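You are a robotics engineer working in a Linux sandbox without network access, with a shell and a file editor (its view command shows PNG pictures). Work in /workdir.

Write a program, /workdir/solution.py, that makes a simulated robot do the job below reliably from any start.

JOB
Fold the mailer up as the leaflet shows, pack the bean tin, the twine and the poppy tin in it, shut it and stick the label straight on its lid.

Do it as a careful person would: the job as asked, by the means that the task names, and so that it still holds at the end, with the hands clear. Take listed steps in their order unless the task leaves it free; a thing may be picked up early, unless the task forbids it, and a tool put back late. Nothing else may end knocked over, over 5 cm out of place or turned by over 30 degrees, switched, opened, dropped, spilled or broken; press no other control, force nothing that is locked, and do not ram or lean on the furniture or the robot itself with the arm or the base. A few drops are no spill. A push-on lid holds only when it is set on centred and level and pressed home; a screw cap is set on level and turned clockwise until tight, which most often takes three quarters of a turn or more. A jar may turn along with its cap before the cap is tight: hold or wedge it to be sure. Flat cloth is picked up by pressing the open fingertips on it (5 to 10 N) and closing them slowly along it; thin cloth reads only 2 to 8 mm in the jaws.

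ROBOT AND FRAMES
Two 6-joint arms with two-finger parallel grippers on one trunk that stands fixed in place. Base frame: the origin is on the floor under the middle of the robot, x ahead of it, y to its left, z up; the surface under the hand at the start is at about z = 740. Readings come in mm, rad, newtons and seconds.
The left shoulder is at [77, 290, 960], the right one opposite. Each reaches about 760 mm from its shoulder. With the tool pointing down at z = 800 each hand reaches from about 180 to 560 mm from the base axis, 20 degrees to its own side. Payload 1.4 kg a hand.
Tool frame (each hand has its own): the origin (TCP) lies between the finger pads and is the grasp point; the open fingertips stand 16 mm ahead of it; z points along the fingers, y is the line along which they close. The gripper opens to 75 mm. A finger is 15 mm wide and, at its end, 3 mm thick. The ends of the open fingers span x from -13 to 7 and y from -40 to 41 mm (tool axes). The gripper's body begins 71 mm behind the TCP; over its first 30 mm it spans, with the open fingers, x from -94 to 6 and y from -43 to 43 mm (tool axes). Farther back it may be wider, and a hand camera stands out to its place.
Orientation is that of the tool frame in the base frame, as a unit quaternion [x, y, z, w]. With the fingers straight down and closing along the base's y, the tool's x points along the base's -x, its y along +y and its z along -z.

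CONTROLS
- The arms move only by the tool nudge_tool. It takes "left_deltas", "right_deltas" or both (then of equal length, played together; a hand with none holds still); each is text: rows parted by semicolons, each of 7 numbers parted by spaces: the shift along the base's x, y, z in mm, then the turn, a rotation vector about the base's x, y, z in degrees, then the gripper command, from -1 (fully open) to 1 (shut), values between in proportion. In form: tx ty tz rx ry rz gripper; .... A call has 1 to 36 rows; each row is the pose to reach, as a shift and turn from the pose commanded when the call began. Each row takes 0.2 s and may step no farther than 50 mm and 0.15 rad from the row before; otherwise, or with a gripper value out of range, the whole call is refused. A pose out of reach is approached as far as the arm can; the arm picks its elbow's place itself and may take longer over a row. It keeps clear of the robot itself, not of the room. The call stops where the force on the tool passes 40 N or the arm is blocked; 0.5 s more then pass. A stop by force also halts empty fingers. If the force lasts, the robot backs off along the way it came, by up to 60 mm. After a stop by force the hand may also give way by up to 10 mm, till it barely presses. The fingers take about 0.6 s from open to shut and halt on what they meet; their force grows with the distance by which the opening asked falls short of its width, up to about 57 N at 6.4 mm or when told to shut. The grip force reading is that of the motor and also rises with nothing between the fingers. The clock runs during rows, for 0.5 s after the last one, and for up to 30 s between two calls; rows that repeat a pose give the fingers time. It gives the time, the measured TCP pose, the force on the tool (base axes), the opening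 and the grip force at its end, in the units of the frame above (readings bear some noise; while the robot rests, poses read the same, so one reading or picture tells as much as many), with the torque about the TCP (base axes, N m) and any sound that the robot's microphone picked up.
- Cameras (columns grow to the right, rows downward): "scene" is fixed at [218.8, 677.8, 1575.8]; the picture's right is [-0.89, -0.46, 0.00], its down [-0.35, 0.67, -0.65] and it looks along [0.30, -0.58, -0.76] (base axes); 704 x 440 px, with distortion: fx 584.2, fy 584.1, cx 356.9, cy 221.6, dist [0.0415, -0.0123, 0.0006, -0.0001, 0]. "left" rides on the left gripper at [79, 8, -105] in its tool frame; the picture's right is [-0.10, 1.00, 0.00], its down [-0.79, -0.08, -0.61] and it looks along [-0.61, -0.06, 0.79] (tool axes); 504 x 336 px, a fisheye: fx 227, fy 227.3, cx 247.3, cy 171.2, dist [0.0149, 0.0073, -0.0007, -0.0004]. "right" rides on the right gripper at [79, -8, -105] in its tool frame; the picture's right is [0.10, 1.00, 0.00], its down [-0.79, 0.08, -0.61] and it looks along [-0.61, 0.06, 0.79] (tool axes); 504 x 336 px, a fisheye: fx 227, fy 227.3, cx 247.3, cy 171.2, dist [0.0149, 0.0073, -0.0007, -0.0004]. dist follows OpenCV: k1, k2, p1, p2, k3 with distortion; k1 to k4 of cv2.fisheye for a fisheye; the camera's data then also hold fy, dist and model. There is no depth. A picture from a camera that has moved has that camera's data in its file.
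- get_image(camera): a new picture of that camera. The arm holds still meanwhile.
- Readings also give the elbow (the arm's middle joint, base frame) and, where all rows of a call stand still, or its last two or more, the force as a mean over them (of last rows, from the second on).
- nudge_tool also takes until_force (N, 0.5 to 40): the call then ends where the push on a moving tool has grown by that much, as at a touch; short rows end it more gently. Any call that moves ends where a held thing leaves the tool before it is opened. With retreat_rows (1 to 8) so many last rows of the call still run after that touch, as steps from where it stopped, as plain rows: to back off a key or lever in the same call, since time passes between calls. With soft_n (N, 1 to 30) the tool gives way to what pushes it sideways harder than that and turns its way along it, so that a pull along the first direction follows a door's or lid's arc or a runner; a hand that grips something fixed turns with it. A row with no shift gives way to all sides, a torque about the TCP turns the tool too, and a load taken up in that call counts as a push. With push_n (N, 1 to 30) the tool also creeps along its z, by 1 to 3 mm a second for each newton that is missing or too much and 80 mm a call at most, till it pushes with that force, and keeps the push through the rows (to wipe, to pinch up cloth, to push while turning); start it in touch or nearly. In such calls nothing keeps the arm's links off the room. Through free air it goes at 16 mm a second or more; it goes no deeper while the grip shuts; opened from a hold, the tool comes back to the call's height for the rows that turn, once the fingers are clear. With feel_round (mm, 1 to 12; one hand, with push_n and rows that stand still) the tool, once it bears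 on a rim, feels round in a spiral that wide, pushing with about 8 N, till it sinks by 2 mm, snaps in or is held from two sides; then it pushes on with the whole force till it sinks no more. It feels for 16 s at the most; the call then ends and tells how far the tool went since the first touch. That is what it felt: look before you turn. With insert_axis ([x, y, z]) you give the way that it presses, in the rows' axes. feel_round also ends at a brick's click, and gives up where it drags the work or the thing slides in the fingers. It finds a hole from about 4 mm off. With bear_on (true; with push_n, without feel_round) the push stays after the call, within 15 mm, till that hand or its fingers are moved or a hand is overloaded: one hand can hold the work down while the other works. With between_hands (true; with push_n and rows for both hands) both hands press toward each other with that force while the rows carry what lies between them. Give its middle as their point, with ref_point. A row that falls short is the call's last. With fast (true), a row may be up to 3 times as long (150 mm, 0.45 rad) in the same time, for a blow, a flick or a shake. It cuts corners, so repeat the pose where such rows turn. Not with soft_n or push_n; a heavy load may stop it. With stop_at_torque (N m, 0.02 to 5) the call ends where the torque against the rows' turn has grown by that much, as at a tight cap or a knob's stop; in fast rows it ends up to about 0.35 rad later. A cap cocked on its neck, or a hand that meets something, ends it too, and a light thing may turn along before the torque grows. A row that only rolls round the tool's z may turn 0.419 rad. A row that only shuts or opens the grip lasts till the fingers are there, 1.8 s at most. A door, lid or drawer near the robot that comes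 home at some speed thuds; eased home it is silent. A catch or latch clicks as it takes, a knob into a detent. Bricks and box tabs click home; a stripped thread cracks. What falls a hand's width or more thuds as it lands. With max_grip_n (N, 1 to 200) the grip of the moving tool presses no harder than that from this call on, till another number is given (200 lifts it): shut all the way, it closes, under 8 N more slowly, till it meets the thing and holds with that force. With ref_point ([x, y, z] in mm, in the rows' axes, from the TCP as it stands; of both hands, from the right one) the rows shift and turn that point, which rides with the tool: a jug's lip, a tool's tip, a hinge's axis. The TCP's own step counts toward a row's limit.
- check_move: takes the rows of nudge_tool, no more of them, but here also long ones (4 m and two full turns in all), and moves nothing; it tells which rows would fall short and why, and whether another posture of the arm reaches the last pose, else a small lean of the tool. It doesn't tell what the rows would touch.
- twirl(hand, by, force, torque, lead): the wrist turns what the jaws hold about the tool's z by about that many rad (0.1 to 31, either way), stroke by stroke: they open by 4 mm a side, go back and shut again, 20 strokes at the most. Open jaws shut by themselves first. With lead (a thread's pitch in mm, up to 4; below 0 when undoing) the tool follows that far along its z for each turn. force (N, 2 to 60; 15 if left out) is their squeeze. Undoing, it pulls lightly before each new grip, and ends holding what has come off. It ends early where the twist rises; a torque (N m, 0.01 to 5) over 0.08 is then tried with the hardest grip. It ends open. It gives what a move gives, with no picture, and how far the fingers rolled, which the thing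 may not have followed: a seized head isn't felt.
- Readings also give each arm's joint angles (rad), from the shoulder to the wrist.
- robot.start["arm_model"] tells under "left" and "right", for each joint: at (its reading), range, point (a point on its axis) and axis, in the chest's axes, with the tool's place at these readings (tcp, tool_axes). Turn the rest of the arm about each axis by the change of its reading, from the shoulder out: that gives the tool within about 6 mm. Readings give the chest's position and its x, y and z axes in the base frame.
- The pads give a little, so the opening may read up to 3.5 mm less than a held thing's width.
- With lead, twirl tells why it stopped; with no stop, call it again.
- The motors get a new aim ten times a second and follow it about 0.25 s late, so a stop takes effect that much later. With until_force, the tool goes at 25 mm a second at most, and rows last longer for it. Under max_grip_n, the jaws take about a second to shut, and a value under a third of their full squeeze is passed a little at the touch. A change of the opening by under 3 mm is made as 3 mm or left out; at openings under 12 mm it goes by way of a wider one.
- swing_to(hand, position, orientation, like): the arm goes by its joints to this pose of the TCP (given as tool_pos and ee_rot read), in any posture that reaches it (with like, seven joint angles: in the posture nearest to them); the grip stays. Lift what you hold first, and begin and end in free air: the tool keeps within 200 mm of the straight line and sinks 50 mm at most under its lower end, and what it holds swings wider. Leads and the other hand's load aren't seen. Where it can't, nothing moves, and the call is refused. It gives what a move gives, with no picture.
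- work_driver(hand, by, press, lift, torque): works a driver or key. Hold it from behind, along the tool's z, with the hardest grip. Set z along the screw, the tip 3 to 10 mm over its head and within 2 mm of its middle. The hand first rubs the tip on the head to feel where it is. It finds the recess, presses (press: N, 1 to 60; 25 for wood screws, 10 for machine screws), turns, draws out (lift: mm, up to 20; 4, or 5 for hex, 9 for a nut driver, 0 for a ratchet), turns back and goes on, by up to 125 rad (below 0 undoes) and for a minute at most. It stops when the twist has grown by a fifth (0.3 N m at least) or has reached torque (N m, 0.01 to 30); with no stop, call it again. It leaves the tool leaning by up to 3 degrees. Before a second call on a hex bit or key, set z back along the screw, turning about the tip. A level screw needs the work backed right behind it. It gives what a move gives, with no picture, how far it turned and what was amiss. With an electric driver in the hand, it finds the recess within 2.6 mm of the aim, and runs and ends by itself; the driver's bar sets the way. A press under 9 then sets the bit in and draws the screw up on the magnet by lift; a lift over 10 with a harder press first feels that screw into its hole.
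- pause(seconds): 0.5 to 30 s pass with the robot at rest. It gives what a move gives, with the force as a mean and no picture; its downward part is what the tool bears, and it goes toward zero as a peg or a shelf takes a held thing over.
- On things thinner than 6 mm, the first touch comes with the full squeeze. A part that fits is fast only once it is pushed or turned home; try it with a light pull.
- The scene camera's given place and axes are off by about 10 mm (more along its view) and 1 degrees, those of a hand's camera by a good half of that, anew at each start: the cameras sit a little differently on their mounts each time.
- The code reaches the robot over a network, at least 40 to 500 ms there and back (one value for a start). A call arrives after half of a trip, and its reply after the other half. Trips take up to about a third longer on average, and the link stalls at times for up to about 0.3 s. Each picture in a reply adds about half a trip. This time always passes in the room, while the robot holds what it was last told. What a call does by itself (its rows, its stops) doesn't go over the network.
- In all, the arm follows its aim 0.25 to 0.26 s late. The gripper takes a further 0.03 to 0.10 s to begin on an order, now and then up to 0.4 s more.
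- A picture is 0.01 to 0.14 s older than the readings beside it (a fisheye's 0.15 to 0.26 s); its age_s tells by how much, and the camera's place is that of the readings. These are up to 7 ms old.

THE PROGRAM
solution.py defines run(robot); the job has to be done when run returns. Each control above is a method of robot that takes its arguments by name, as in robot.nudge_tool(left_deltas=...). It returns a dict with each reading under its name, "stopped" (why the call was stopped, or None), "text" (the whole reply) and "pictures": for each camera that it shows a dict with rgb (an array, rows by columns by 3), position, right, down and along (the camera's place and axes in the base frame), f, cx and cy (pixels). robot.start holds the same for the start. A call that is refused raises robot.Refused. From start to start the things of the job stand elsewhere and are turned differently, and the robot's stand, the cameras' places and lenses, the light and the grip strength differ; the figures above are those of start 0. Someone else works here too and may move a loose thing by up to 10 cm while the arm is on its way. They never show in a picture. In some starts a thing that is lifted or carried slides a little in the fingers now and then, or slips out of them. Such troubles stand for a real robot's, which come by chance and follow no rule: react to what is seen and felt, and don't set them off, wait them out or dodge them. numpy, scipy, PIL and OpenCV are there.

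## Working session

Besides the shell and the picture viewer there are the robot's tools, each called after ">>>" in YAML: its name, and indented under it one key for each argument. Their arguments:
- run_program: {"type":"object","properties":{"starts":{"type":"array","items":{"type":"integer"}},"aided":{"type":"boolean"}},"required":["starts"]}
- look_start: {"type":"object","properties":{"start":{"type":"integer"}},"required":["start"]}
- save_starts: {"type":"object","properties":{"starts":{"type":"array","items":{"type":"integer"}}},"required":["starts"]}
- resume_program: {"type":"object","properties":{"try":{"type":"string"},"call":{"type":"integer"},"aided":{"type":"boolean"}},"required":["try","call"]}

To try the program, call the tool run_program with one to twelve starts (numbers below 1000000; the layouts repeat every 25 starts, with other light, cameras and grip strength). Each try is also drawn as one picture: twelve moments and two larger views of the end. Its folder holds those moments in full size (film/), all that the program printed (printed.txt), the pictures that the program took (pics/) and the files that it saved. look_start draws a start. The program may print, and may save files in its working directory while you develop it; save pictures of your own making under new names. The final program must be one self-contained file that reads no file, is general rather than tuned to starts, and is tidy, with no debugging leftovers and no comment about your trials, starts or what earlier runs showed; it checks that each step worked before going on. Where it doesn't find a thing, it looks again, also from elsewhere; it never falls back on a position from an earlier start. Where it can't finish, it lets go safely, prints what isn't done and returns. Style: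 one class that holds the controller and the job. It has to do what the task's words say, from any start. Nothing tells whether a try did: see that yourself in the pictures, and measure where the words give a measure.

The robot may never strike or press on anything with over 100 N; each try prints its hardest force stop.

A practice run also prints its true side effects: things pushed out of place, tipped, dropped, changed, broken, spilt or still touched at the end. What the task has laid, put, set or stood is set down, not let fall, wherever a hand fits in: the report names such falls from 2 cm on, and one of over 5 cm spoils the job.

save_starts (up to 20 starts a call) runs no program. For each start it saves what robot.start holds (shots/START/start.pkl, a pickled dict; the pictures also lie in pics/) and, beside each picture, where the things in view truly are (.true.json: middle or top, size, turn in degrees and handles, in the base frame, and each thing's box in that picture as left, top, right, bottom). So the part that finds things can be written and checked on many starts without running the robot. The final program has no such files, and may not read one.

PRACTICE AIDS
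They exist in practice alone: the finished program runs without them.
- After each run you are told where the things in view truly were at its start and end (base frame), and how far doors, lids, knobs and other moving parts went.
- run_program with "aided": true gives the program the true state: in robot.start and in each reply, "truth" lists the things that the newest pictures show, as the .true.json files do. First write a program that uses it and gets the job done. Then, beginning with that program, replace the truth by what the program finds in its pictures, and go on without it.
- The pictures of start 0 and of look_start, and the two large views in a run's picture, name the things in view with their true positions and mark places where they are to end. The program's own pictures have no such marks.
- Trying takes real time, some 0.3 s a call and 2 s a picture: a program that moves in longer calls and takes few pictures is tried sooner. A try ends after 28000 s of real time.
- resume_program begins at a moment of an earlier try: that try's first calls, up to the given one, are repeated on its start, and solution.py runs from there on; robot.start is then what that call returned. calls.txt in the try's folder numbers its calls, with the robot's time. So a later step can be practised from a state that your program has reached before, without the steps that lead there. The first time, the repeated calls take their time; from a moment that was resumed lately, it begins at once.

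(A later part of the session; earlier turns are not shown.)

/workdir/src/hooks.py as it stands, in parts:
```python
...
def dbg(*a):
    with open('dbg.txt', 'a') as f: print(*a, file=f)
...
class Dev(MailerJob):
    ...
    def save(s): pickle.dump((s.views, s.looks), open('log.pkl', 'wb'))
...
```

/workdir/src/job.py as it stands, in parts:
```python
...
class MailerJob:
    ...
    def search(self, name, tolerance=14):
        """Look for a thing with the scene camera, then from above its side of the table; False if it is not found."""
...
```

```bash
cd /workdir/runs; for s in 6000 6021 6019 6001 6016; do echo "== $s"; cat 123_start$s/printed.txt; grep -E "SETBACK|SWING|GOODS|PEEL|   before|   at |   shut|   peeled|LABEL|spot label" 123_start$s/dbg.txt | cut -c1-230; done
```

```text
== 6000
66 spot label scene (array([592.8, 408.2]), -26, np.float64(3.5)) err (array([0.4, 1.6]), 1)
68 spot label left (array([593.8, 406.2]), -26, np.float64(1.8)) err (array([ 1.4, -0.4]), 1)
GOODS [ 36. -32.  11.] [-15. -26.  12.] [-11.  41.  11.]
SWING goods [ 36. -32.  11.] [-15. -27.  12.] [-10.  42.  11.] lid/tuck 2.901722652003829 52.10866780407483 {'left wing': 92.5, 'left top': 80.2, 'right wing': 92.4, 'tuck': 52.0, 'right top': 81.0, 'left outer': 89.7, 'left inner
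GOODS [ 35. -32.  11.] [-15. -27.  12.] [-10.  43.  11.]
654 spot label scene (array([592.3, 405.9]), -25, np.float64(3.6)) err (array([-1.1,  1.6]), 2)
656 spot label left (array([594.5, 401.8]), -26, np.float64(1.8)) err (array([ 1. , -2.4]), 1)
671 spot label left (array([592.7, 404.2]), -26, np.float64(1.7)) err (array([-0.7, -0.1]), 1)
PEEL 1 90 62 label [594.5 401.8 740. ] -26.444444444444443 true [593.4 404.2 815. ] -117.0 0 tip [585.8 455.2 816. ] pic 205
   before [-24.3   1.4   1.6]
   at [-0.1  1.3  1.6] [-8.8, -4.2, 3.8]
   shut [2.3 2.7 5.4] 0.2 [-9.5, -5.8, 4.5]
   peeled [587.8 366.2 906. ] 42 0.2
692 LABEL seen (array([-4.9, -7.5]), np.float64(-1.5)) true [np.float64(-5.4), np.float64(-6.7), np.float64(-3.3), 87.2] [457.4 -44.4 -31. ]
698 LABEL seen (array([5.4, 6.6]), np.float64(1.2)) true [np.float64(4.1), np.float64(4.8), np.float64(-0.3), 87.0] [457.6 -43.1 -30.5]
704 LABEL seen (array([-2.9, -1.3]), np.float64(-0.0)) true [np.float64(-2.9), np.float64(-2.9), np.float64(-1.3), 86.9] [457.5 -43.8 -31. ]
732 LABEL seen (array([-5. , -9.9]), np.float64(-1.4)) true [np.float64(-5.4), np.float64(-4.5), np.float64(-1.5), 91.1] [457.6 -42.9 -31.1]
== 6021
66 spot label scene (array([606.1, 306.9]), -7, np.float64(1.9)) err (array([ 0.2, -0.5]), -1)
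GOODS [ 36. -33.  11.] [-15. -28.  12.] [-14.  39.  11.]
SWING goods [ 35. -34.  11.] [-15. -28.  12.] [-14.  40.  11.] lid/tuck 2.07789775731192 54.750311109063674 {'left wing': 91.8, 'left top': 80.7, 'right wing': 91.4, 'tuck': 52.1, 'right top': 80.8, 'left outer': 89.7, 'left inner
GOODS [ 36. -34.  11.] [-16. -29.  12.] [-14.  40.  11.]
621 spot label scene (array([608.2, 303.3]), -7, np.float64(1.9)) err (array([-0.4, -0.5]), -1)
628 spot label left (array([603.7, 311.4]), -9, np.float64(6.7)) err (array([-4.9,  7.6]), -3)
PEEL 1 -90 62 label [608.2 303.3 740. ] -7.333333333333329 true [608.5 303.8 815. ] -96.0 0 tip [582.6 351.  816. ] pic 193
   before [-23.6  -0.5   2.9]
   at [0.3 1.5 0.7] [-5.6, 1.4, 4.5]
   shut [0.5 1.  0.3] 0.3 [-6.1, 1.1, 5.0]
   peeled [615.7 269.6 904. ] 42 0.3
649 LABEL seen (array([-0.4, -0.6]), np.float64(5.4)) true [np.float64(2.2), np.float64(3.9), np.float64(3.7), 91.3] [372.3 -25.3   0.4]
655 LABEL seen (array([0. , 4.3]), np.float64(-1.5)) true [np.float64(0.1), np.float64(3.0), np.float64(-3.3), 91.2] [372.2 -25.2   0.7]
661 LABEL seen (array([2.1, 2.9]), np.float64(1.0)) true [np.float64(1.0), np.float64(1.0), np.float64(-0.3), 91.2] [372.8 -26.3   0.3]
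689 LABEL seen (array([ 0.2, -4.3]), np.float64(-0.4)) true [np.float64(-1.9), np.float64(1.1), np.float64(-0.9), 91.1] [373.4 -27.1   1.3]
== 6019
66 spot label scene (array([520.2, 287.8]), 22, np.float64(1.5)) err (array([ 0.8, -1.3]), -1)
GOODS [ 35. -26.  11.] [-17. -29.  12.] [-12.  40.  11.]
SWING goods [ 35. -25.  11.] [-17. -28.  12.] [-13.  40.  11.] lid/tuck 4.636897430061228 49.41416844256347 {'left wing': 92.7, 'left top': 79.8, 'right wing': 92.0, 'right top': 79.9, 'tuck': 50.2, 'left outer': 89.7, 'left inner
GOODS [ 35. -25.  11.] [-17. -29.  12.] [-12.  41.  11.]
701 spot label scene (array([518.8, 284.6]), 22, np.float64(1.5)) err (array([ 0.7, -1.4]), -1)
708 spot label left (array([512.9, 283. ]), 21, np.float64(5.7)) err (array([-5.2, -2.9]), -2)
PEEL 1 -90 62 label [518.8 284.6 740. ] 21.944444444444443 true [518.2 285.9 815. ] -67.0 0 tip [473.2 313.6 816. ] pic 207
   before [-25.4  -1.6   0.3]
   at [ 0.   0.5 -1.6] [-5.9, -0.3, 5.1]
   shut [1.7 0.3 1.4] 0.1 [-7.3, -1.2, 6.5]
   peeled [540.5 256.4 906. ] 41 0.1
729 LABEL seen (array([-0.9, -1.9]), np.float64(1.4)) true [np.float64(-0.0), np.float64(1.0), np.float64(0.7), 89.0] [370.1 -28.1  -3. ]
757 LABEL seen (array([-0.3, -3.2]), np.float64(-0.4)) true [np.float64(-2.1), np.float64(5.0), np.float64(1.1), 91.2] [371.1 -28.4  -2.7]
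== 6001
70 spot label scene (array([447.3, 312.4]), 31, np.float64(1.4)) err (array([-1.1, -0.8]), 0)
GOODS [ 35. -27.  11.] [-16. -26.  12.] [-16.  41.  11.]
SWING goods [ 35. -28.  11.] [-17. -26.  12.] [-17.  41.  11.] lid/tuck 3.818621059219014 51.65976068168287 {'left wing': 93.4, 'left top': 80.3, 'right wing': 95.7, 'right top': 79.8, 'tuck': 52.3, 'left outer': 89.7, 'right oute
SWING goods [ 33. -27.  11.] [-20. -25.  12.] [-19.  42.  11.] lid/tuck 57.77999100778966 50.23562607401001 {'left wing': 93.3, 'left top': 80.3, 'right top': 79.9, 'right wing': 95.6, 'tuck': 52.4, 'right outer': 89.7, 'left oute
GOODS [ 35. -28.  11.] [-20. -27.  12.] [-19.  44.  11.]
630 spot label scene (array([445. , 315.4]), 31, np.float64(1.4)) err (array([-0.8, -1.3]), 0)
637 spot label left (array([441.2, 317.3]), 30, np.float64(5.9)) err (array([-4.6,  0.7]), -1)
PEEL 1 -90 62 label [445.  315.4 740. ] 31.444444444444443 true [445.8 316.6 815. ] -59.0 0 tip [395.2 336.5 816. ] pic 193
   before [-25.6   1.3   0.7]
   at [ 0.3 -2.4 -1.6] [-3.9, -1.4, 5.1]
   shut [ 4.7 -6.   4.3] 0.0 [-4.2, -1.1, 3.4]
   peeled [473.2 291.  912. ] 41 0.3
658 LABEL seen (array([-4.9,  4.8]), np.float64(0.8)) true [np.float64(-2.8), np.float64(5.7), np.float64(0.5), 91.5] [408.  -38.3  -6.5]
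664 LABEL seen (array([3.3, 4. ]), np.float64(-0.5)) true [np.float64(3.1), np.float64(-0.6), np.float64(-0.5), 91.4] [408.2 -38.5  -6.4]
692 LABEL seen (array([ 1.5, -5.9]), np.float64(-0.4)) true [np.float64(1.5), np.float64(4.2), np.float64(-0.1), 91.2] [406.1 -37.4  -6.3]
== 6016
66 spot label scene (array([440.1, 332.9]), -9, np.float64(4.7)) err (array([-2. ,  1.4]), -1)
68 spot label left (array([443.1, 334. ]), -7, np.float64(2.8)) err (array([1. , 2.5]), 1)
GOODS [ 36. -28.  11.] [-17. -25.  12.] [-13.  39.  11.]
SWING goods [ 35. -29.  11.] [-18. -25.  12.] [-12.  39.  11.] lid/tuck 3.812917336787277 52.90671669073083 {'left wing': 92.5, 'left top': 80.6, 'right wing': 91.8, 'right top': 80.1, 'tuck': 51.7, 'right outer': 89.7, 'left oute
GOODS [ 35. -29.  11.] [-18. -25.  12.] [-13.  41.  11.]
618 spot label scene (array([438.2, 336.3]), -9, np.float64(4.9)) err (array([-2.7,  1.6]), -1)
620 spot label left (array([442.9, 336.2]), -6, np.float64(2.4)) err (array([2. , 1.5]), 2)
635 spot label left (array([437.8, 338.8]), -8, np.float64(2.3)) err (array([-3.1,  4.1]), 0)
PEEL 1 90 62 label [442.9 336.2 740. ] -6.444444444444443 true [441.  334.7 815. ] -98.0 0 tip [416.6 383.5 816. ] pic 191
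   before [-25.7   0.   -0.3]
   at [ 0.7  1.2 -0. ] [-3.4, 0.1, 4.1]
   shut [2.5 1.  3.5] 0.3 [-7.4, -0.1, 5.8]
   peeled [461.8 307.6 903. ] 43 0.3
656 LABEL seen (array([6.5, 1.6]), np.float64(10.7)) true [np.float64(6.6), np.float64(4.6), np.float64(9.3), 89.7] [467.4 -30.6 -27.8]
662 LABEL seen (array([0.9, 5. ]), np.float64(-0.9)) true [np.float64(-0.5), np.float64(0.9), np.float64(-1.7), 89.7] [467.4 -30.6 -27.5]
690 LABEL seen (array([-3.9, -4.7]), np.float64(-1.9)) true [np.float64(-3.6), np.float64(2.7), np.float64(-1.2), 91.2] [469.6 -31.5 -26.9]
```

```bash
cd /workdir/runs; awk '/MARK pack/,/MARK shut/' 123_start6000/dbg.txt | cut -c1-170
```

```text
MARK pack call 559 real 1562
GOODS [ 36. -32.  11.] [-15. -26.  12.] [-11.  41.  11.]
563 LOOK r 676 0.81  | off: x-2 y-2 | 
566 hold_front_wall r [-64.  52.  46.] err [-2. -3. -2.] op 2 x=393
571 LOOK l 449 0.86 front=90 | off: x-2 y+2 | 
572 carry r [-65.  69.  45.] err [-3. -1. -1.] op 2 x=387 y=-35
577 LOOK l 484 0.87  | off: x-3 y+2 | 
578 fold_wing l [ -2. 256. 154.] err [-2.  6. -6.] op 75 
579 fold_wing l [129. 192. 126.] err [ 1.  3. -4.] op 75 
581 fold_wing l [ 58.  56. 126.] err [ 1.  1. -3.] op 50 Lwing=134 lid=-2
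582 fold_wing l [ 62.  51. 126.] err [ 3.  1. -2.] op 7 Lwing=172 lid=0
583 fold_wing l [  2. 245. 167.] err [ 2. -5.  7.] op 60 
584 fold_wing l [-28. 204. 240.] err [ 2. -1.  5.] op 60 
586 rise r [-52.  54. 127.] err [ 5. -4.  4.] op 55 Lwing=93
590 LOOK r 711 0.85 front=90 Lwing=92 lid=1 | off: x-3 | 
598 LOOK r 345 0.83 front=90 | off: x-2 | 
599 fold_wing r [ -2. 248. 156.] err [-2. -2. -4.] op 75 
600 fold_wing r [126. 187. 127.] err [-1. -1. -3.] op 75 
602 fold_wing r [ 57.  54. 127.] err [-1. -1. -3.] op 50 Rwing=134 lid=-3
603 fold_wing r [ 60.  51. 125.] err [ 0.  1. -4.] op 7 Rwing=172 lid=0 Rinner=98
604 fold_wing r [  3. 246. 165.] err [ 3. -4.  5.] op 60 
605 fold_wing r [-29. 204. 241.] err [ 1. -1.  6.] op 60 
607 rise l [-56.  61. 126.] err [4. 1. 3.] op 55 Rwing=92
611 LOOK l 717 0.86 front=90 Rwing=94 lid=1 | off: x-3 | 
MARK fold_wings call 611 real 1754
616 LOOK l 617 0.87  | off: x-2 | 
617 fold_tuck l [-20. 220. 292.] err [-0. -0.  2.] op 45 
618 fold_tuck l [ 62.  17. 217.] err [ 2.  2. -5.] op 2 tuck=2
620 fold_tuck l [ 65.  15. 190.] err [3. 0. 0.] op 2 tuck=95 lid=3 tilt=9
621 fold_tuck l [-16.  61. 256.] err [ 3.  0. 13.] op 44 tuck=52 lid=1 y=-37 tilt=0
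625 LOOK l 579 0.82 tuck=52 lid=3 | off:  | 
SWING goods [ 36. -32.  11.] [-15. -27.  12.] [-10.  42.  11.] lid/tuck 2.901722652003829 52.10866780407483 {'left wing': 92.5, 'left top': 80.2, 'right wing': 92.4, 'tuc
626 swing_lid_shut l [-27. 121. 276.] err [ 3.  1. -4.] op 65 
627 swing_lid_shut l [ 58. -11. 231.] err [-1.  3.  1.] op 65 
628 swing_lid_shut l [ 54.  -9. 219.] err [ 2.  5. -0.] op 64 tuck=59 lid=6
629 swing_lid_shut l [ 37.  -9. 198.] err [-0.  5.  3.] op 62 tuck=86 lid=10 back=91
630 swing_lid_shut l [ 38.  -9. 190.] err [4. 5. 8.] op 54 tuck=102
631 swing_lid_shut l [ 33. -12. 180.] err [1. 2. 9.] op 44 tuck=117
632 swing_lid_shut l [ 36. -18. 162.] err [ 1. -4.  2.] op 33 tuck=140 lid=7
633 swing_lid_shut l [ 36. -18. 160.] err [ 1. -4.  0.] op 33 
634 swing_lid_shut l [ 22. -12. 158.] err [ -2.   2. -14.] op 44 tuck=133 x=384 y=-34
635 swings_down l [ -3. -11. 147.] err [8. 3. 5.] op 44 tuck=130 lid=21 x=373 y=-32
636 swings_down l [-15. -12. 135.] err [4. 2. 6.] op 44 lid=32
637 swings_down l [-22. -12. 120.] err [3. 2. 4.] op 44 tuck=126 lid=46
638 swings_down l [-27. -12. 106.] err [1. 2. 1.] op 44 tuck=121 lid=58 x=370
639 swings_down l [-36. -12.  87.] err [ -4.   2. -10.] op 44 tuck=113 lid=73 yaw=-2
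640 swing_lid_shut l [-38. -14.  84.] err [-4.  0. -6.] op 44 tuck=99 lid=79 x=374 y=-34
641 swing_lid_shut l [-50.  -6.  76.] err [ -5.   8. -11.] op 60 tuck=93 lid=86 x=367 y=-32
642 swing_lid_shut l [-55.  -7.  75.] err [ 1.  7. -8.] op 75 lid=88
643 swing_lid_shut l [-55.  -7.  72.] err [ 4.  7. -4.] op 75 tuck=88 lid=91
644 swing_lid_shut l [-55.  -6.  71.] err [ 6.  8. -2.] op 75 F [ 2.  0. 12.] 
645 swing_lid_shut l [-56.  -7.  69.] err [ 5.  7. -4.] op 75 F [ 1.  1. 18.] 
646 swing_lid_shut l [-44. -16. 126.] err [ 4. -2.  2.] op 75 
651 LOOK l 819 0.84 lid=88 tuck=90 | off: lid-3 x-2 y+3 | 
MARK shut call 651 real 1862
```

```bash
cd /workdir/runs; awk '/MARK fold_wings/,/MARK shut/' 123_start6001/dbg.txt | cut -c1-130; echo; for s in 6021 6019 6016; do awk '/SWING/,/MARK shut/' 123_start$s/dbg.txt | grep -E "swing" | sed -n '8,17p' | cut -c1-120; echo; done
```

```text
MARK fold_wings call 560 real 1622
565 LOOK l 620 0.85  | off:  | 
566 fold_tuck l [-22. 219. 294.] err [-2. -1.  4.] op 45 
567 fold_tuck l [ 61.  13. 218.] err [ 1. -2. -5.] op 2 tuck=2
569 fold_tuck l [ 64.  14. 189.] err [ 1. -1. -1.] op 2 tuck=96 lid=3 y=-36 tilt=10
570 fold_tuck l [-17.  60. 255.] err [ 3. -1. 12.] op 45 tuck=52 x=392 tilt=0
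574 LOOK l 617 0.83 tuck=52 lid=4 | off: x-2 | 
SWING goods [ 35. -28.  11.] [-17. -26.  12.] [-17.  41.  11.] lid/tuck 3.818621059219014 51.65976068168287 {'left wing': 93.4, 'l
575 swing_lid_shut l [-31. 119. 276.] err [-1. -1. -4.] op 64 
576 swing_lid_shut l [ 56. -12. 230.] err [-0.  2.  1.] op 64 tuck=54
577 swing_lid_shut l [ 49. -12. 219.] err [-1.  2.  0.] op 64 tuck=61 lid=6
578 swing_lid_shut l [ 34. -12. 198.] err [-1.  2.  4.] op 62 tuck=85 lid=10
579 swing_lid_shut l [ 34. -12. 189.] err [2. 2. 8.] op 54 tuck=100
580 swing_lid_shut l [ 32. -12. 179.] err [2. 2. 9.] op 43 tuck=115
581 swing_lid_shut l [ 31. -13. 177.] err [-3.  1. 18.] op 33 x=394
582 swing_lid_shut l [ 31. -13. 177.] err [-3.  1. 17.] op 33 
583 swing_lid_shut l [ 27. -16. 168.] err [ 4. -2. -3.] op 44 lid=15 x=404 y=-41
584 swings_down l [-14. -17. 142.] err [-3. -3. -0.] op 44 tuck=97 lid=42
585 swings_down l [-29. -17. 122.] err [-10.  -3.  -7.] op 44 tuck=88 lid=56
586 swings_down l [-28. -15. 111.] err [-3. -1. -5.] op 44 tuck=85 lid=62 y=-39
587 swings_down l [-28. -11. 102.] err [ 1.  3. -3.] op 44 tuck=79 lid=68
588 swings_down l [-32.  -9.  88.] err [ 0.  5. -9.] op 44 tuck=73 lid=76
589 swing_lid_shut l [-42.  -9.  79.] err [ -7.   5. -11.] op 44 tuck=63 lid=84 x=402
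590 swing_lid_shut l [-47.  -8.  80.] err [-3.  6. -7.] op 60 tuck=61
591 swing_lid_shut l [-52.  -8.  79.] err [ 3.  6. -3.] op 75 tuck=58
592 swing_lid_shut l [-52.  -9.  78.] err [6. 5. 2.] op 75 tuck=54 front=91 lid=86
593 swing_lid_shut l [-52.  -9.  76.] err [8. 5. 3.] op 75 F [ 2. -0. 15.] tuck=44
594 swing_lid_shut l [-55.  -9.  74.] err [6. 5. 1.] op 75 F [-1.  2. 16.] tuck=41
595 swing_lid_shut l [-45. -16. 128.] err [ 3. -2.  3.] op 75 tuck=52 lid=61
596 rise l [-41. -19. 206.] err [ 7. -5.  8.] op 75 lid=55
600 LOOK l 535 0.87 lid=58 tuck=50 | off: lid+3 | 
SWING goods [ 33. -27.  11.] [-20. -25.  12.] [-19.  42.  11.] lid/tuck 57.77999100778966 50.23562607401001 {'left wing': 93.3, 'l
601 swing_lid_shut r [ 78. 202. 108.] err [-2.  2. -2.] op 0 
602 swing_lid_shut r [71. 18. 52.] err [ 0.  2. -6.] op 0 
603 swing_lid_shut l [-33. 116. 279.] err [-3. -4. -1.] op 64 
604 swing_lid_shut l [-56. -14. 148.] err [-2. -0. -2.] op 64 
605 swing_lid_shut l [-52. -16. 136.] err [-2. -2. -2.] op 64 tuck=66 lid=57
606 swing_lid_shut l [-32. -13. 142.] err [ -8.   1. -10.] op 61 tuck=79 lid=54 x=404 y=-37
607 swing_lid_shut l [-25. -11. 134.] err [-6.  3. -6.] op 54 tuck=97 x=406 yaw=-4
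608 swing_lid_shut l [-22. -15. 129.] err [-6. -1. -2.] op 45 tuck=106 x=409 y=-40
609 swing_lid_shut l [-19. -15. 121.] err [-11.  -1.  -4.] op 33 tuck=115 lid=58 x=413
610 swing_lid_shut l [-17. -14. 121.] err [-9. -0. -4.] op 33 x=415
611 swing_lid_shut l [-17. -14. 136.] err [ 5. -0.  8.] op 44 tuck=103 lid=53
612 swings_down l [-21. -14. 115.] err [ 4. -0. -0.] op 44 lid=58
613 swings_down l [-24. -10. 104.] err [ 5.  4. -1.] op 44 tuck=105 lid=64
614 swings_down l [-28. -11.  97.] err [4. 3. 0.] op 44 lid=68
615 swing_lid_shut l [-46.  -7.  77.] err [-12.   7. -13.] op 44 tuck=94 lid=85 x=408 yaw=-6
616 swing_lid_shut l [-51.  -5.  76.] err [ -6.   9. -10.] op 60 lid=87
617 swing_lid_shut l [-60.  -4.  71.] err [ -5.  10. -11.] op 75 tuck=88 lid=91 y=-38
618 swing_lid_shut l [-60.  -5.  72.] err [-1.  9. -4.] op 75 
619 swing_lid_shut l [-60.  -5.  71.] err [ 0.  9. -2.] op 75 F [ 2. -2. 11.] 
620 swing_lid_shut l [-61.  -5.  70.] err [-1.  9. -3.] op 75 F [ 0.  1. 13.] 
621 swing_lid_shut l [-48. -15. 124.] err [ 1. -1. -0.] op 75 
623 swing_lid_shut r [ 45. 235. 136.] err [ 5.  5. -4.] op 0 
627 LOOK l 665 0.77 lid=86 tuck=90 | off: lid-5 y-2 | 
MARK shut call 627 real 1805

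600 swing_lid_shut l [ 42. -18. 168.] err [ 6. -4.  8.] op 31 
601 swing_lid_shut l [ 23. -13. 159.] err [ -4.   1. -14.] op 44 tuck=131 lid=10 back=91 x=391 y=-32
602 swings_down l [ -2.  -7. 148.] err [9. 7. 6.] op 44 tuck=128 lid=24 x=382 y=-27
603 swings_down l [-21.  -7. 130.] err [-2.  7.  1.] op 44 tuck=123 lid=40
604 swings_down l [-27.  -7. 114.] err [-2.  7. -2.] op 44 tuck=117 lid=54
605 swings_down l [-28.  -8. 104.] err [ 0.  6. -1.] op 44 lid=60 x=378
606 swings_down l [-36.  -8.  87.] err [ -4.   6. -10.] op 44 tuck=109 lid=73
607 swing_lid_shut l [-41. -12.  83.] err [-6.  2. -8.] op 44 tuck=97 lid=81 y=-29
608 swing_lid_shut l [-51.  -9.  78.] err [-6.  5. -9.] op 60 tuck=94 lid=86 x=373 y=-27
609 swing_lid_shut l [-54.  -8.  76.] err [ 1.  6. -6.] op 75 tuck=92 lid=88

680 swing_lid_shut l [ 31. -19. 156.] err [-1. -5. -3.] op 33 tuck=142
681 swing_lid_shut l [ 18. -15. 158.] err [ -4.  -1. -13.] op 44 tuck=134 lid=8 x=392 y=-28 tilt=3
682 swings_down l [ -3. -10. 145.] err [8. 4. 3.] op 44 lid=20 x=380 y=-24 yaw=-2 tilt=0
683 swings_down l [-13. -10. 135.] err [6. 4. 5.] op 44 lid=30
684 swings_down l [-22. -10. 119.] err [3. 4. 3.] op 44 tuck=128 lid=44
685 swings_down l [-27. -11. 106.] err [1. 3. 1.] op 44 tuck=124 lid=56 x=376 y=-26
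686 swings_down l [-37. -12.  88.] err [-5.  2. -9.] op 44 tuck=118 lid=70
687 swing_lid_shut l [-40. -13.  83.] err [-6.  1. -7.] op 44 tuck=103 lid=79 x=379 y=-28
688 swing_lid_shut l [-46. -10.  79.] err [-1.  4. -8.] op 60 lid=82 tuck=96 x=371
689 swing_lid_shut l [-53.  -9.  75.] err [ 2.  5. -8.] op 75 tuck=92 lid=87

597 swing_lid_shut l [ 34. -16. 163.] err [ 0. -2.  3.] op 33 tuck=136
598 swing_lid_shut l [ 23. -14. 160.] err [ -0.  -0. -12.] op 44 tuck=128 x=393
599 swings_down l [ -1. -10. 148.] err [10.  4.  5.] op 44 tuck=125 lid=24 x=388 y=-23
600 swings_down l [-21. -11. 129.] err [-2.  3.  0.] op 44 tuck=119 lid=42
601 swings_down l [-26. -11. 113.] err [-2.  3. -3.] op 44 tuck=113 lid=55
602 swings_down l [-28. -10. 103.] err [ 0.  4. -2.] op 44 tuck=110 lid=62 x=384
603 swings_down l [-35. -10.  89.] err [-3.  4. -7.] op 44 tuck=105 lid=71
604 swing_lid_shut l [-40. -11.  81.] err [-5.  3. -9.] op 44 tuck=98 lid=80 x=381
605 swing_lid_shut l [-50.  -8.  77.] err [ -6.   6. -10.] op 60 tuck=94 lid=85 x=379 y=-21
606 swing_lid_shut l [-55.  -7.  75.] err [ 0.  7. -8.] op 75 lid=87
```

```bash
cd /workdir/runs; python3 - <<'EOF'
import glob,re
from PIL import Image
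rows=[]
for s in (6000,6021,6019,6001,6016):
    d=f'123_start{s}'
    t=open(d+'/dbg.txt').read()
    n=int(re.search(r'PEEL.*pic (\d+)',t)[1])
    P=sorted(glob.glob(d+'/pics/*.png'),key=lambda p:int(p.split('/')[-1].split('_')[0]))
    P=[p for p in P if not p.split('/')[-1].startswith('000')]
    sel=[P[n],P[n+1],P[n+3]]
    print([p.split('/')[-1] for p in sel])
    rows.append([Image.open(p).convert('RGB').crop((60,60,440,300)) for p in sel])
W,H=380,240
im=Image.new('RGB',(W*3,H*5))
for j,r in enumerate(rows):
    for i,p in enumerate(r): im.paste(p,(i*W,j*H))
im.save('/tmp/grips.png')
EOF
```

```text
['713_left.png', '715_left.png', '718_left.png']
['670_left.png', '672_left.png', '675_left.png']
['750_left.png', '752_left.png', '755_left.png']
['677_left.png', '679_left.png', '682_left.png']
['679_left.png', '681_left.png', '684_left.png']
```

View /tmp/grips.png

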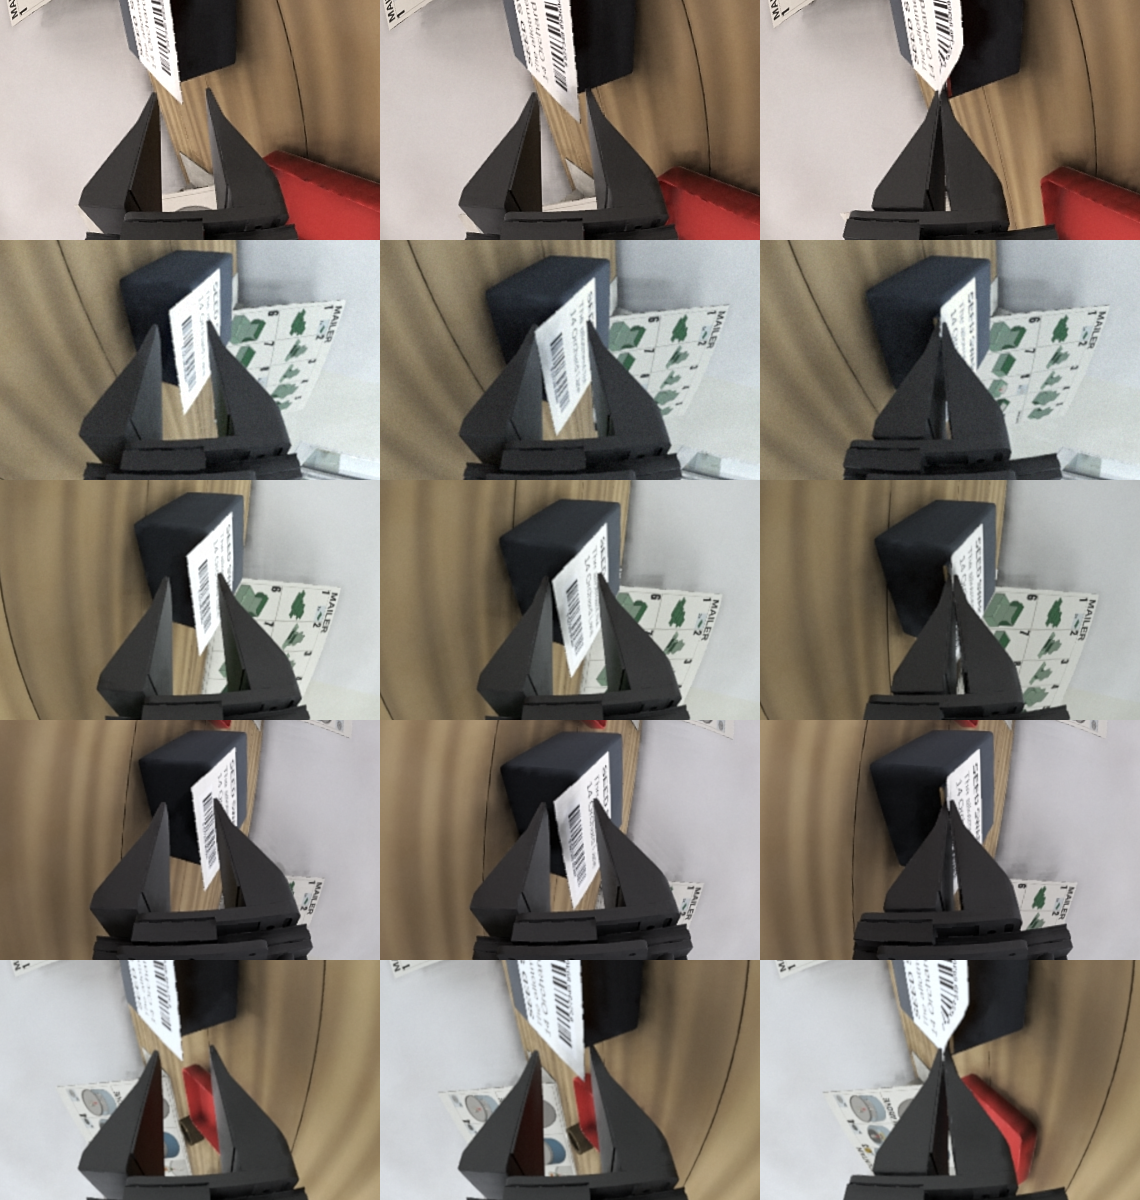

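```bash
cd /workdir/runs; for d in 096* 099* 103* 108* 121* 123*; do [ -f $d/dbg.txt ] || continue; n=$(awk '/MARK fold_wings/,/MARK shut/' $d/dbg.txt | grep -E "LOOK l.* lid=[0-9-]+ tuck=" | sed -E 's/.* lid=([0-9-]+) tuck=([0-9]+) \|.*/\1\/\2/' | tr '\n' ' '); [ -n "$n" ] && echo -n "${d/_start/:} $n; "; done; echo; python3 - <<'EOF'
import glob,re
# unaided: count swings from the call pattern (a swing = a run of >= 17 nudges in a row late in the try)
for d in sorted(glob.glob('/workdir/runs/109*')+glob.glob('/workdir/runs/111*')+glob.glob('/workdir/runs/119*')+glob.glob('/workdir/runs/122*')):
    L=[l.split()[3] for l in open(d+'/calls.txt') if len(l.split())>3]
    s=''.join('g' if x.startswith('get_image') else 'n' for x in L)
    runs=[(m.start(),len(m[0])) for m in re.finditer('n{17,}',s)]
    print(d.split('/')[-1].replace('_start',':'),len(s),[r for r in runs if r[0]>len(s)-230], end='; ')
EOF
```

```text
096:27 87/90 ; 096:28 87/89 ; 096:30 88/88 ; 096:32 87/92 ; 096:33 92/86 ; 096:36 88/90 ; 099:1001 88/89 ; 099:1008 89/89 ; 099:29 88/90 ; 099:35 88/87 ; 099:59 87/90 ; 103:13 88/89 ; 103:16 88/89 ; 103:17 87/89 ; 103:57 87/89 ; 103:60 87/92 ; 108:10 86/85 ; 108:14 87/93 ; 108:15 86/91 ; 108:37 88/88 ; 108:39 88/91 ; 108:40 87/90 ; 108:6 88/91 ; 121:0 88/89 ; 121:1011 87/92 ; 121:1017 88/89 ; 121:1018 11/88 ; 121:1021 87/90 ; 121:5003 86/91 ; 121:5024 88/90 ; 123:6000 88/90 ; 123:6001 58/50 86/90 ; 123:6016 92/86 ; 123:6019 88/90 ; 123:6021 88/89 ; 
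109:128 743 [(639, 23)]; 109:18 277 []; 109:19 671 [(449, 27), (588, 23)]; 109:20 740 [(638, 23)]; 109:2012 734 [(642, 25)]; 109:21 697 [(608, 23)]; 109:22 660 [(569, 23)]; 109:23 931 [(848, 23)]; 109:24 704 [(601, 23)]; 109:3009 821 [(724, 23)]; 111:4001 643 [(414, 27), (554, 23)]; 111:4002 574 [(388, 26), (440, 32)]; 111:4006 1160 [(1065, 23)]; 111:4007 653 [(431, 26), (568, 23)]; 111:4010 998 [(771, 27), (909, 23)]; 111:4013 691 [(465, 27), (602, 23)]; 111:4015 755 [(533, 25), (668, 23)]; 111:4018 846 [(757, 23)]; 111:4020 706 [(623, 23)]; 111:4021 669 [(448, 27), (586, 23)]; 111:4022 692 [(587, 23)]; 111:4023 702 [(613, 23)]; 119:5002 669 [(448, 27), (586, 23)]; 119:5003 527 [(399, 26), (445, 27), (507, 20)]; 119:5005 715 [(612, 23)]; 119:5006 723 [(634, 23)]; 119:5008 699 [(480, 25), (616, 23)]; 119:5009 680 [(577, 23)]; 119:5010 676 [(581, 23)]; 119:5012 665 [(570, 23)]; 119:5014 673 [(585, 25)]; 119:5017 666 [(445, 27), (583, 23)]; 119:5019 648 [(427, 27), (565, 23)]; 119:5024 561 [(425, 26)]; 122:6000 793 [(588, 23), (614, 26), (643, 25), (723, 18), (763, 18)]; 122:6001 359 []; 122:6003 690 [(599, 23)]; 122:6004 733 [(599, 23), (625, 26)]; 122:6007 647 [(556, 23)]; 122:6011 673 [(578, 23)]; 122:6016 1232 [(1006, 34), (1043, 34), (1080, 34), (1117, 34), (1154, 34), (1191, 34)]; 122:6018 705 [(622, 23)]; 122:6019 771 [(592, 23), (618, 24), (645, 24), (672, 26)]; 122:6021 728 [(573, 23)]; 122:6023 798 [(652, 23), (678, 26), (707, 25)]; 122:6024 679 [(584, 23)]; 
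```

```bash
cd /workdir; diff final_v3.py final_v4.py | cut -c1-170
```

```text
144c144
< def reaching(hand, tips, roll=0):
---
> def reaching(hand, tips, roll=0, inward=0):
147c147
<         turn = yawed(heading(tips[0] - shoulder(hand))) @ leaning((pitch, 0, roll))
---
>         turn = yawed(heading(tips[0] - shoulder(hand))) @ leaning((pitch, inward, roll))
683c683
< EAR_ROOM, ROLL_ROOM, WING_ROOM = oblong(-130, 200, 0, 315), oblong(-130, 90, 0, 360), oblong(-10, 90, 0, 260)
---
> EAR_ROOM, ROLL_ROOM, WING_ROOM = oblong(-130, 220, 0, 315), oblong(-130, 90, 0, 360), oblong(-10, 90, 0, 260)
726a727
> LID_JAM = 28        # how far the fingers lag when the lid has jammed
761a763
> EAR_VIEW = (-30, 200, 170), (10, 20, 0)     # shows a back ear that sticks out against the table
1320a1323,1328
>     def lid_room(self, tip, turn):
>         """How far the hand's shadow on the table stays from that of the upright lid."""
>         shadow = cv2.convexHull(np.float32(tip + (HAND_CORNERS - TIP) @ turn.T)[:, :2].copy())
>         return min([99, *(-cv2.pointPolygonTest(shadow, corner[:2].tolist(), True)
>                           for corner in np.vstack(panel_outlines(self.state)) if corner[2] > TABLE + 100)])
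> 
1323c1331
<         thing, panels = self.things[name], panel_outlines(self.state)
---
>         thing = self.things[name]
1325,1326c1333,1334
<         others += [np.float32(outline[:, :2]) for outline in panels if outline[:, 2].max() > TABLE + 25]
<         open_lid = [corner[:2].tolist() for outline in panels for corner in outline if corner[2] > TABLE + 100]
---
>         others += [np.float32(outline[:, :2]) for outline in panel_outlines(self.state)
>                    if outline[:, 2].max() > TABLE + 25]
1334,1337c1342,1344
<                 shadow = cv2.convexHull(np.float32(corners[:, :2]))
<                 room = min([99, *(-cv2.pointPolygonTest(other, (tip + turn[:, 1] * k)[:2].tolist(), True)
<                                   for other in others for k in (-37, 37)),
<                             *(-cv2.pointPolygonTest(shadow, corner, True) - 10 for corner in open_lid)])
---
>                 room = min([self.lid_room(tip, turn) - 10,
>                             *(-cv2.pointPolygonTest(other, (tip + turn[:, 1] * k)[:2].tolist(), True)
>                               for other in others for k in (-37, 37))])
1345,1346c1352,1355
<         """Tool axes with which the shut fingertips reach the top of a thing."""
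<         return reaching('right', [self.things[name].place + 8 * UP], 90)[1]
---
>         """Tool axes with which the shut fingertips reach the top of a thing, leaning away from the lid if need be."""
>         tip = self.things[name].place + 8 * UP
>         return max((reaching('right', [tip], roll, inward)[1] for roll, inward in ((90, 0), (0, -15), (0, -30))),
>                    key=lambda turn: min(20, self.lid_room(tip, turn)))
1350c1359
<         for _ in range(5):
---
>         for attempt in range(5):
1360c1369
<             turned = name != 'twine' and abs(wrapped(seen.yaw - before.yaw, 180)) >= 12
---
>             turned = name != 'twine' and attempt < 3 and abs(wrapped(seen.yaw - before.yaw, 180)) >= 12
1373c1382,1383
<         costs = np.where(allowed, cost(points) + 30 * crowding, np.inf)
---
>         touching = np.maximum(0, GOODS[name][:, 0].max() + 6 - self.distance_map(name))
>         costs = np.where(allowed, cost(points) + 30 * crowding + 90 * touching, np.inf)
1757,1758c1767,1768
<     def fold_ear(self, hand, wall, force):
<         """Sweep an ear round, low down, till it nearly lies on its wall."""
---
>     def fold_ear(self, hand, wall, attempt):
>         """Pass well behind an ear and sweep it round, low down, till it nearly lies on its wall."""
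1764c1774
<         def against(angle, off, lean, push=force):
---
>         def against(angle, off, lean, push=1.8 + 1.2 * attempt):
1770a1781
>         behind = start + [(wall == 'back') * (16 + 5 * attempt), 0, 0]
1772,1773c1783,1784
<         self.fly(hand, start + [0, 70, 50], path[0][2])
<         self.move(hand, step(start + [0, 45, 5], pace=15), step(start), wait(2))
---
>         self.fly(hand, behind + [0, 70, 50], path[0][2])
>         self.move(hand, step(behind + [0, 45, 5], pace=15), step(behind), wait(2), step(start))
1781c1792,1793
<         self.look(hand, HIGH_VIEW, {f'{hand} {ear}': (-30, 110), wall: (55, 100)})
---
>         for stance in (EAR_VIEW, HIGH_VIEW) if wall == 'back' else (HIGH_VIEW,):
>             self.look(hand, stance, {f'{hand} {ear}': (-50, 110), wall: (55, 100)})
1790c1802
<             self.fold_ear(hand, wall, 1.8 + 1.2 * attempt)
---
>             self.fold_ear(hand, wall, attempt)
1905a1918,1921
>             if attempt == 2:        # an ear that sticks out unseen would hold the strip down
>                 for wall in ('front', 'back'):
>                     self.expect({f'{hand} {wall}_ear': 0})
>                     self.fold_ear(hand, wall, 1)
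1937a1954,1958
>     def packing_lane(self):
>         """How far to the left the mailer has to stand for the right hand to get at the goods past its lid."""
>         wanted = min(40, max(self.things[name].place[1] for name in GOODS) + 250)
>         return max(-35, self.lane(WING_ROOM, 390, wanted))
> 
1941c1962
<         self.carry('right', 390, -35, 0, 3)
---
>         self.carry('right', 390, self.packing_lane(), 0, 3)
1996c2017
<         """Sweep the wing round with one finger, then pinch it flat on the lid."""
---
>         """While the other hand holds the mailer, sweep a wing round with one finger and pinch it flat on the lid."""
2002a2024
>         self.hold_front_wall(OTHER[hand], -35, WING_ROOM)
2008a2031,2034
>         for force in (28, 34, 40):
>             if self.opening(hand) > 11:
>                 self.move(hand, step(gap=self.opening(hand) + 6, rows=3), step(gap=0, rows=7), max_grip_n=force)
>         rest = np.interp(self.opening(hand), [11, 27], [93, 70])
2012c2038,2039
<         self.expect({hand + ' wing': 93})
---
>         self.expect({hand + ' wing': rest})
>         self.release_front_wall({hand + ' wing': (0, 110), 'lid': (-15, 25)})
2015,2019d2041
<         def act(hand):
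<             self.hold_front_wall(OTHER[hand], -35, WING_ROOM)
<             self.fold_wing(hand)
<             self.release_front_wall({hand + ' wing': (0, 110), 'lid': (-15, 25)})
< 
2022c2044,2045
<             self.until(f'the {hand} wing is not in', lambda: self.angle(hand + ' wing') > 76, lambda _: act(hand))
---
>             self.until(f'the {hand} wing is not in', lambda: self.angle(hand + ' wing') > 76,
>                        lambda _: self.fold_wing(hand))
2044c2067,2070
<         """Steer the flap inside the front wall, one finger on it and one behind the lid; then press the lid home."""
---
>         """Steer the flap inside the front wall, one finger on it and one behind the lid; then press the lid home.
> 
>         If the lid jams on the way, let go of it and give False.
>         """
2057a2084,2092
>         def swings_down():
>             for values in (one for one in LID_SWING if one[0] > lid + 8):
>                 self.insist(hand, straddling(*values))
>                 if np.linalg.norm(self.arms[hand].goal[0] - self.pose(hand)[0]) > LID_JAM:
>                     return False
>                 if upright and 40 < values[0] < 60:
>                     self.state[:2] -= LID_DRAG / 2 * level(self.angle('yaw'))[:2]
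>             return True
> 
2074,2081c2109,2118
<         for values in (one for one in LID_SWING if one[0] > lid + 8):
<             self.insist(hand, straddling(*values))
<             if upright and 40 < values[0] < 60:
<                 self.state[:2] -= LID_DRAG / 2 * level(self.angle('yaw'))[:2]
<         for values in LID_PRESS:
<             self.move(hand, pressing(*values), wait(3))
<         self.move(hand, wait(10), *(pressing(angle, 90, FULL_GAP, 3, 0) for angle in (90, 80, 55)))
<         self.rise(hand, 200)
---
>         free = swings_down()
>         if free:
>             for values in LID_PRESS:
>                 self.move(hand, pressing(*values), wait(3))
>             self.move(hand, wait(10), *(pressing(angle, 90, FULL_GAP, 3, 0) for angle in (90, 80, 55)))
>             self.expect({'lid': 90, 'tuck': 90, 'left wing': 90, 'right wing': 90})
>         else:
>             self.move(hand, step(self.where(hand), push=NO_PUSH, pace=20), step(gap=FULL_GAP, rows=4))
>             self.expect({'lid': 12, 'tuck': 85})
>         self.rise(hand, 200 if free else 280)
2084,2085c2121,2122
<         self.expect({'lid': 90, 'tuck': 90, 'left wing': 90, 'right wing': 90})
<         self.look(hand, HIGH_VIEW, {'lid': (10, 92), 'tuck': (50, 110)})
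---
>         self.look(hand, HIGH_VIEW, {'lid': (10 if free else -2, 92), 'tuck': (50, 110)})
>         return free
2088,2089c2125,2135
<         self.fly('right', (-70, 270, 170), (10, 20, -75))
<         self.look('left')
---
>         def make_way():
>             self.fly('right', (-70, 270, 170), (10, 20, -75))
>             self.look('left')
> 
>         def swing(_):
>             if not self.swing_lid_shut() and self.angle('lid') < 28:
>                 for hand in HANDS:
>                     self.fold_wing(hand)
>                 make_way()
> 
>         make_way()
2091c2137
<         self.until('the lid does not stay shut', lambda: self.angle('lid') > 75, lambda _: self.swing_lid_shut(), 5)
---
>         self.until('the lid does not stay shut', lambda: self.angle('lid') > 75, swing, 5)
```

```bash
cd /workdir/runs; for d in 108* 121* 123* 103*; do [ -f $d/dbg.txt ] || continue; awk '/MARK fold_wings/,/MARK shut/' $d/dbg.txt | grep -E "swing.* op 3[0-4]" | head -2 | tail -1| sed "s/^/${d/_start/:} /" | cut -c1-110; done; for d in 108* 121* 123*; do echo -n "${d/_start/:} "; awk '/MARK fold_wings/,/MARK shut/' $d/dbg.txt | grep -E "LOOK l.*tuck=[0-9]+ lid" | head -1 | cut -c1-80; done
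```

```text
108:10 606 swing_lid_shut l [ 37. -17. 159.] err [ 2. -3. -1.] op 33 tuck=142 lid=8 yaw=-1
108:14 706 swing_lid_shut l [ 32. -17. 157.] err [-3. -3. -3.] op 33 tuck=141 lid=9
108:15 634 swing_lid_shut l [ 36. -16. 166.] err [ 1. -2.  6.] op 33 tuck=136 lid=5
108:37 630 swing_lid_shut l [ 34. -17. 159.] err [ 1. -3.  0.] op 31 tuck=141
108:39 665 swing_lid_shut l [ 35. -16. 158.] err [-0. -2. -1.] op 33 tuck=140
108:40 722 swing_lid_shut l [ 37. -15. 164.] err [ 2. -1.  4.] op 33 tuck=138 lid=6
108:6 576 swing_lid_shut l [ 33. -17. 160.] err [-2. -3.  0.] op 33 tuck=140
121:0 611 swing_lid_shut l [ 31. -15. 160.] err [-0. -1.  3.] op 33 tuck=139
121:1011 600 swing_lid_shut l [ 31. -17. 161.] err [-1. -3.  2.] op 33 tuck=137
121:1017 619 swing_lid_shut l [ 39. -16. 167.] err [ 3. -2.  7.] op 33 
121:1018 677 swing_lid_shut l [ 24. -14. 156.] err [-0.  0.  3.] op 33 tuck=138 lid=12
121:1021 606 swing_lid_shut l [ 33. -17. 157.] err [ 0. -3. -2.] op 33 tuck=142 lid=9
121:5003 621 swing_lid_shut l [ 35. -15. 158.] err [-0. -1. -2.] op 33 tuck=143 lid=8
121:5024 586 swing_lid_shut l [ 31. -16. 159.] err [-1. -2.  0.] op 33 tuck=139 lid=9 y=-33
123:6000 633 swing_lid_shut l [ 36. -18. 160.] err [ 1. -4.  0.] op 33 
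123:6001 582 swing_lid_shut l [ 31. -13. 177.] err [-3.  1. 17.] op 33 
123:6016 597 swing_lid_shut l [ 34. -16. 163.] err [ 0. -2.  3.] op 33 tuck=136
123:6019 680 swing_lid_shut l [ 31. -19. 156.] err [-1. -5. -3.] op 33 tuck=142
123:6021 600 swing_lid_shut l [ 42. -18. 168.] err [ 6. -4.  8.] op 31 
103:13 636 swing_lid_shut l [ 31. -18. 159.] err [-2. -4. -0.] op 33 tuck=139
103:16 599 swing_lid_shut l [ 34. -17. 160.] err [ 1. -3.  0.] op 33 tuck=140
103:17 567 swing_lid_shut l [ 35. -16. 161.] err [ 1. -2.  1.] op 33 tuck=140 lid=8
103:57 599 swing_lid_shut l [ 39. -17. 168.] err [ 4. -3.  8.] op 33 
103:60 545 swing_lid_shut l [ 33. -18. 159.] err [-1. -4. -1.] op 33 tuck=140 lid=8
108:10 599 LOOK l 668 0.86 tuck=53 lid=3 | off: x-2 y+4 | 
108:14 699 LOOK l 471 0.71 tuck=49 lid=3 | off: Rwing+6 | 
108:15 627 LOOK l 586 0.80 tuck=52 lid=3 | off: Rwing+10 x-94 y+58 yaw-121 | 
108:3 108:37 623 LOOK l 612 0.79 tuck=52 lid=4 | off: lid+3 x-2 | 
108:39 658 LOOK l 542 0.84 tuck=48 lid=3 | off: tuck-3 | 
108:40 715 LOOK l 827 0.87 tuck=53 lid=3 | off: x-133 y+41 yaw-125 | 
108:6 569 LOOK l 566 0.81 tuck=55 lid=3 | off: tuck+3 | 
121:0 604 LOOK l 507 0.80 tuck=50 lid=6 | off: lid+5 | 
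121:1011 593 LOOK l 605 0.80 tuck=50 lid=5 | off: lid+4 x-3 | 
121:1017 611 LOOK l 590 0.79 tuck=50 lid=3 | off: y+2 | 
121:1018 644 LOOK l 566 0.73 tuck=53 lid=3 | off: Rwing+7 x-1 | 
121:1019 121:1021 599 LOOK l 635 0.77 tuck=53 lid=4 | off: lid+3 x-2 | 
121:5003 614 LOOK l 489 0.81 tuck=50 lid=3 | off: x-4 y+6 | 
121:5024 579 LOOK l 522 0.78 tuck=45 lid=5 | off: tuck-5 lid+3 | 
123:6000 625 LOOK l 579 0.82 tuck=52 lid=3 | off:  | 
123:6001 574 LOOK l 617 0.83 tuck=52 lid=4 | off: x-2 | 
123:6016 589 LOOK l 593 0.79 tuck=53 lid=4 | off: lid+3 x-3 | 
123:6019 672 LOOK l 470 0.80 tuck=49 lid=5 | off: lid+3 x-2 | 
123:6021 592 LOOK l 513 0.87 tuck=55 lid=2 | off: tuck+3 x-2 | 
```

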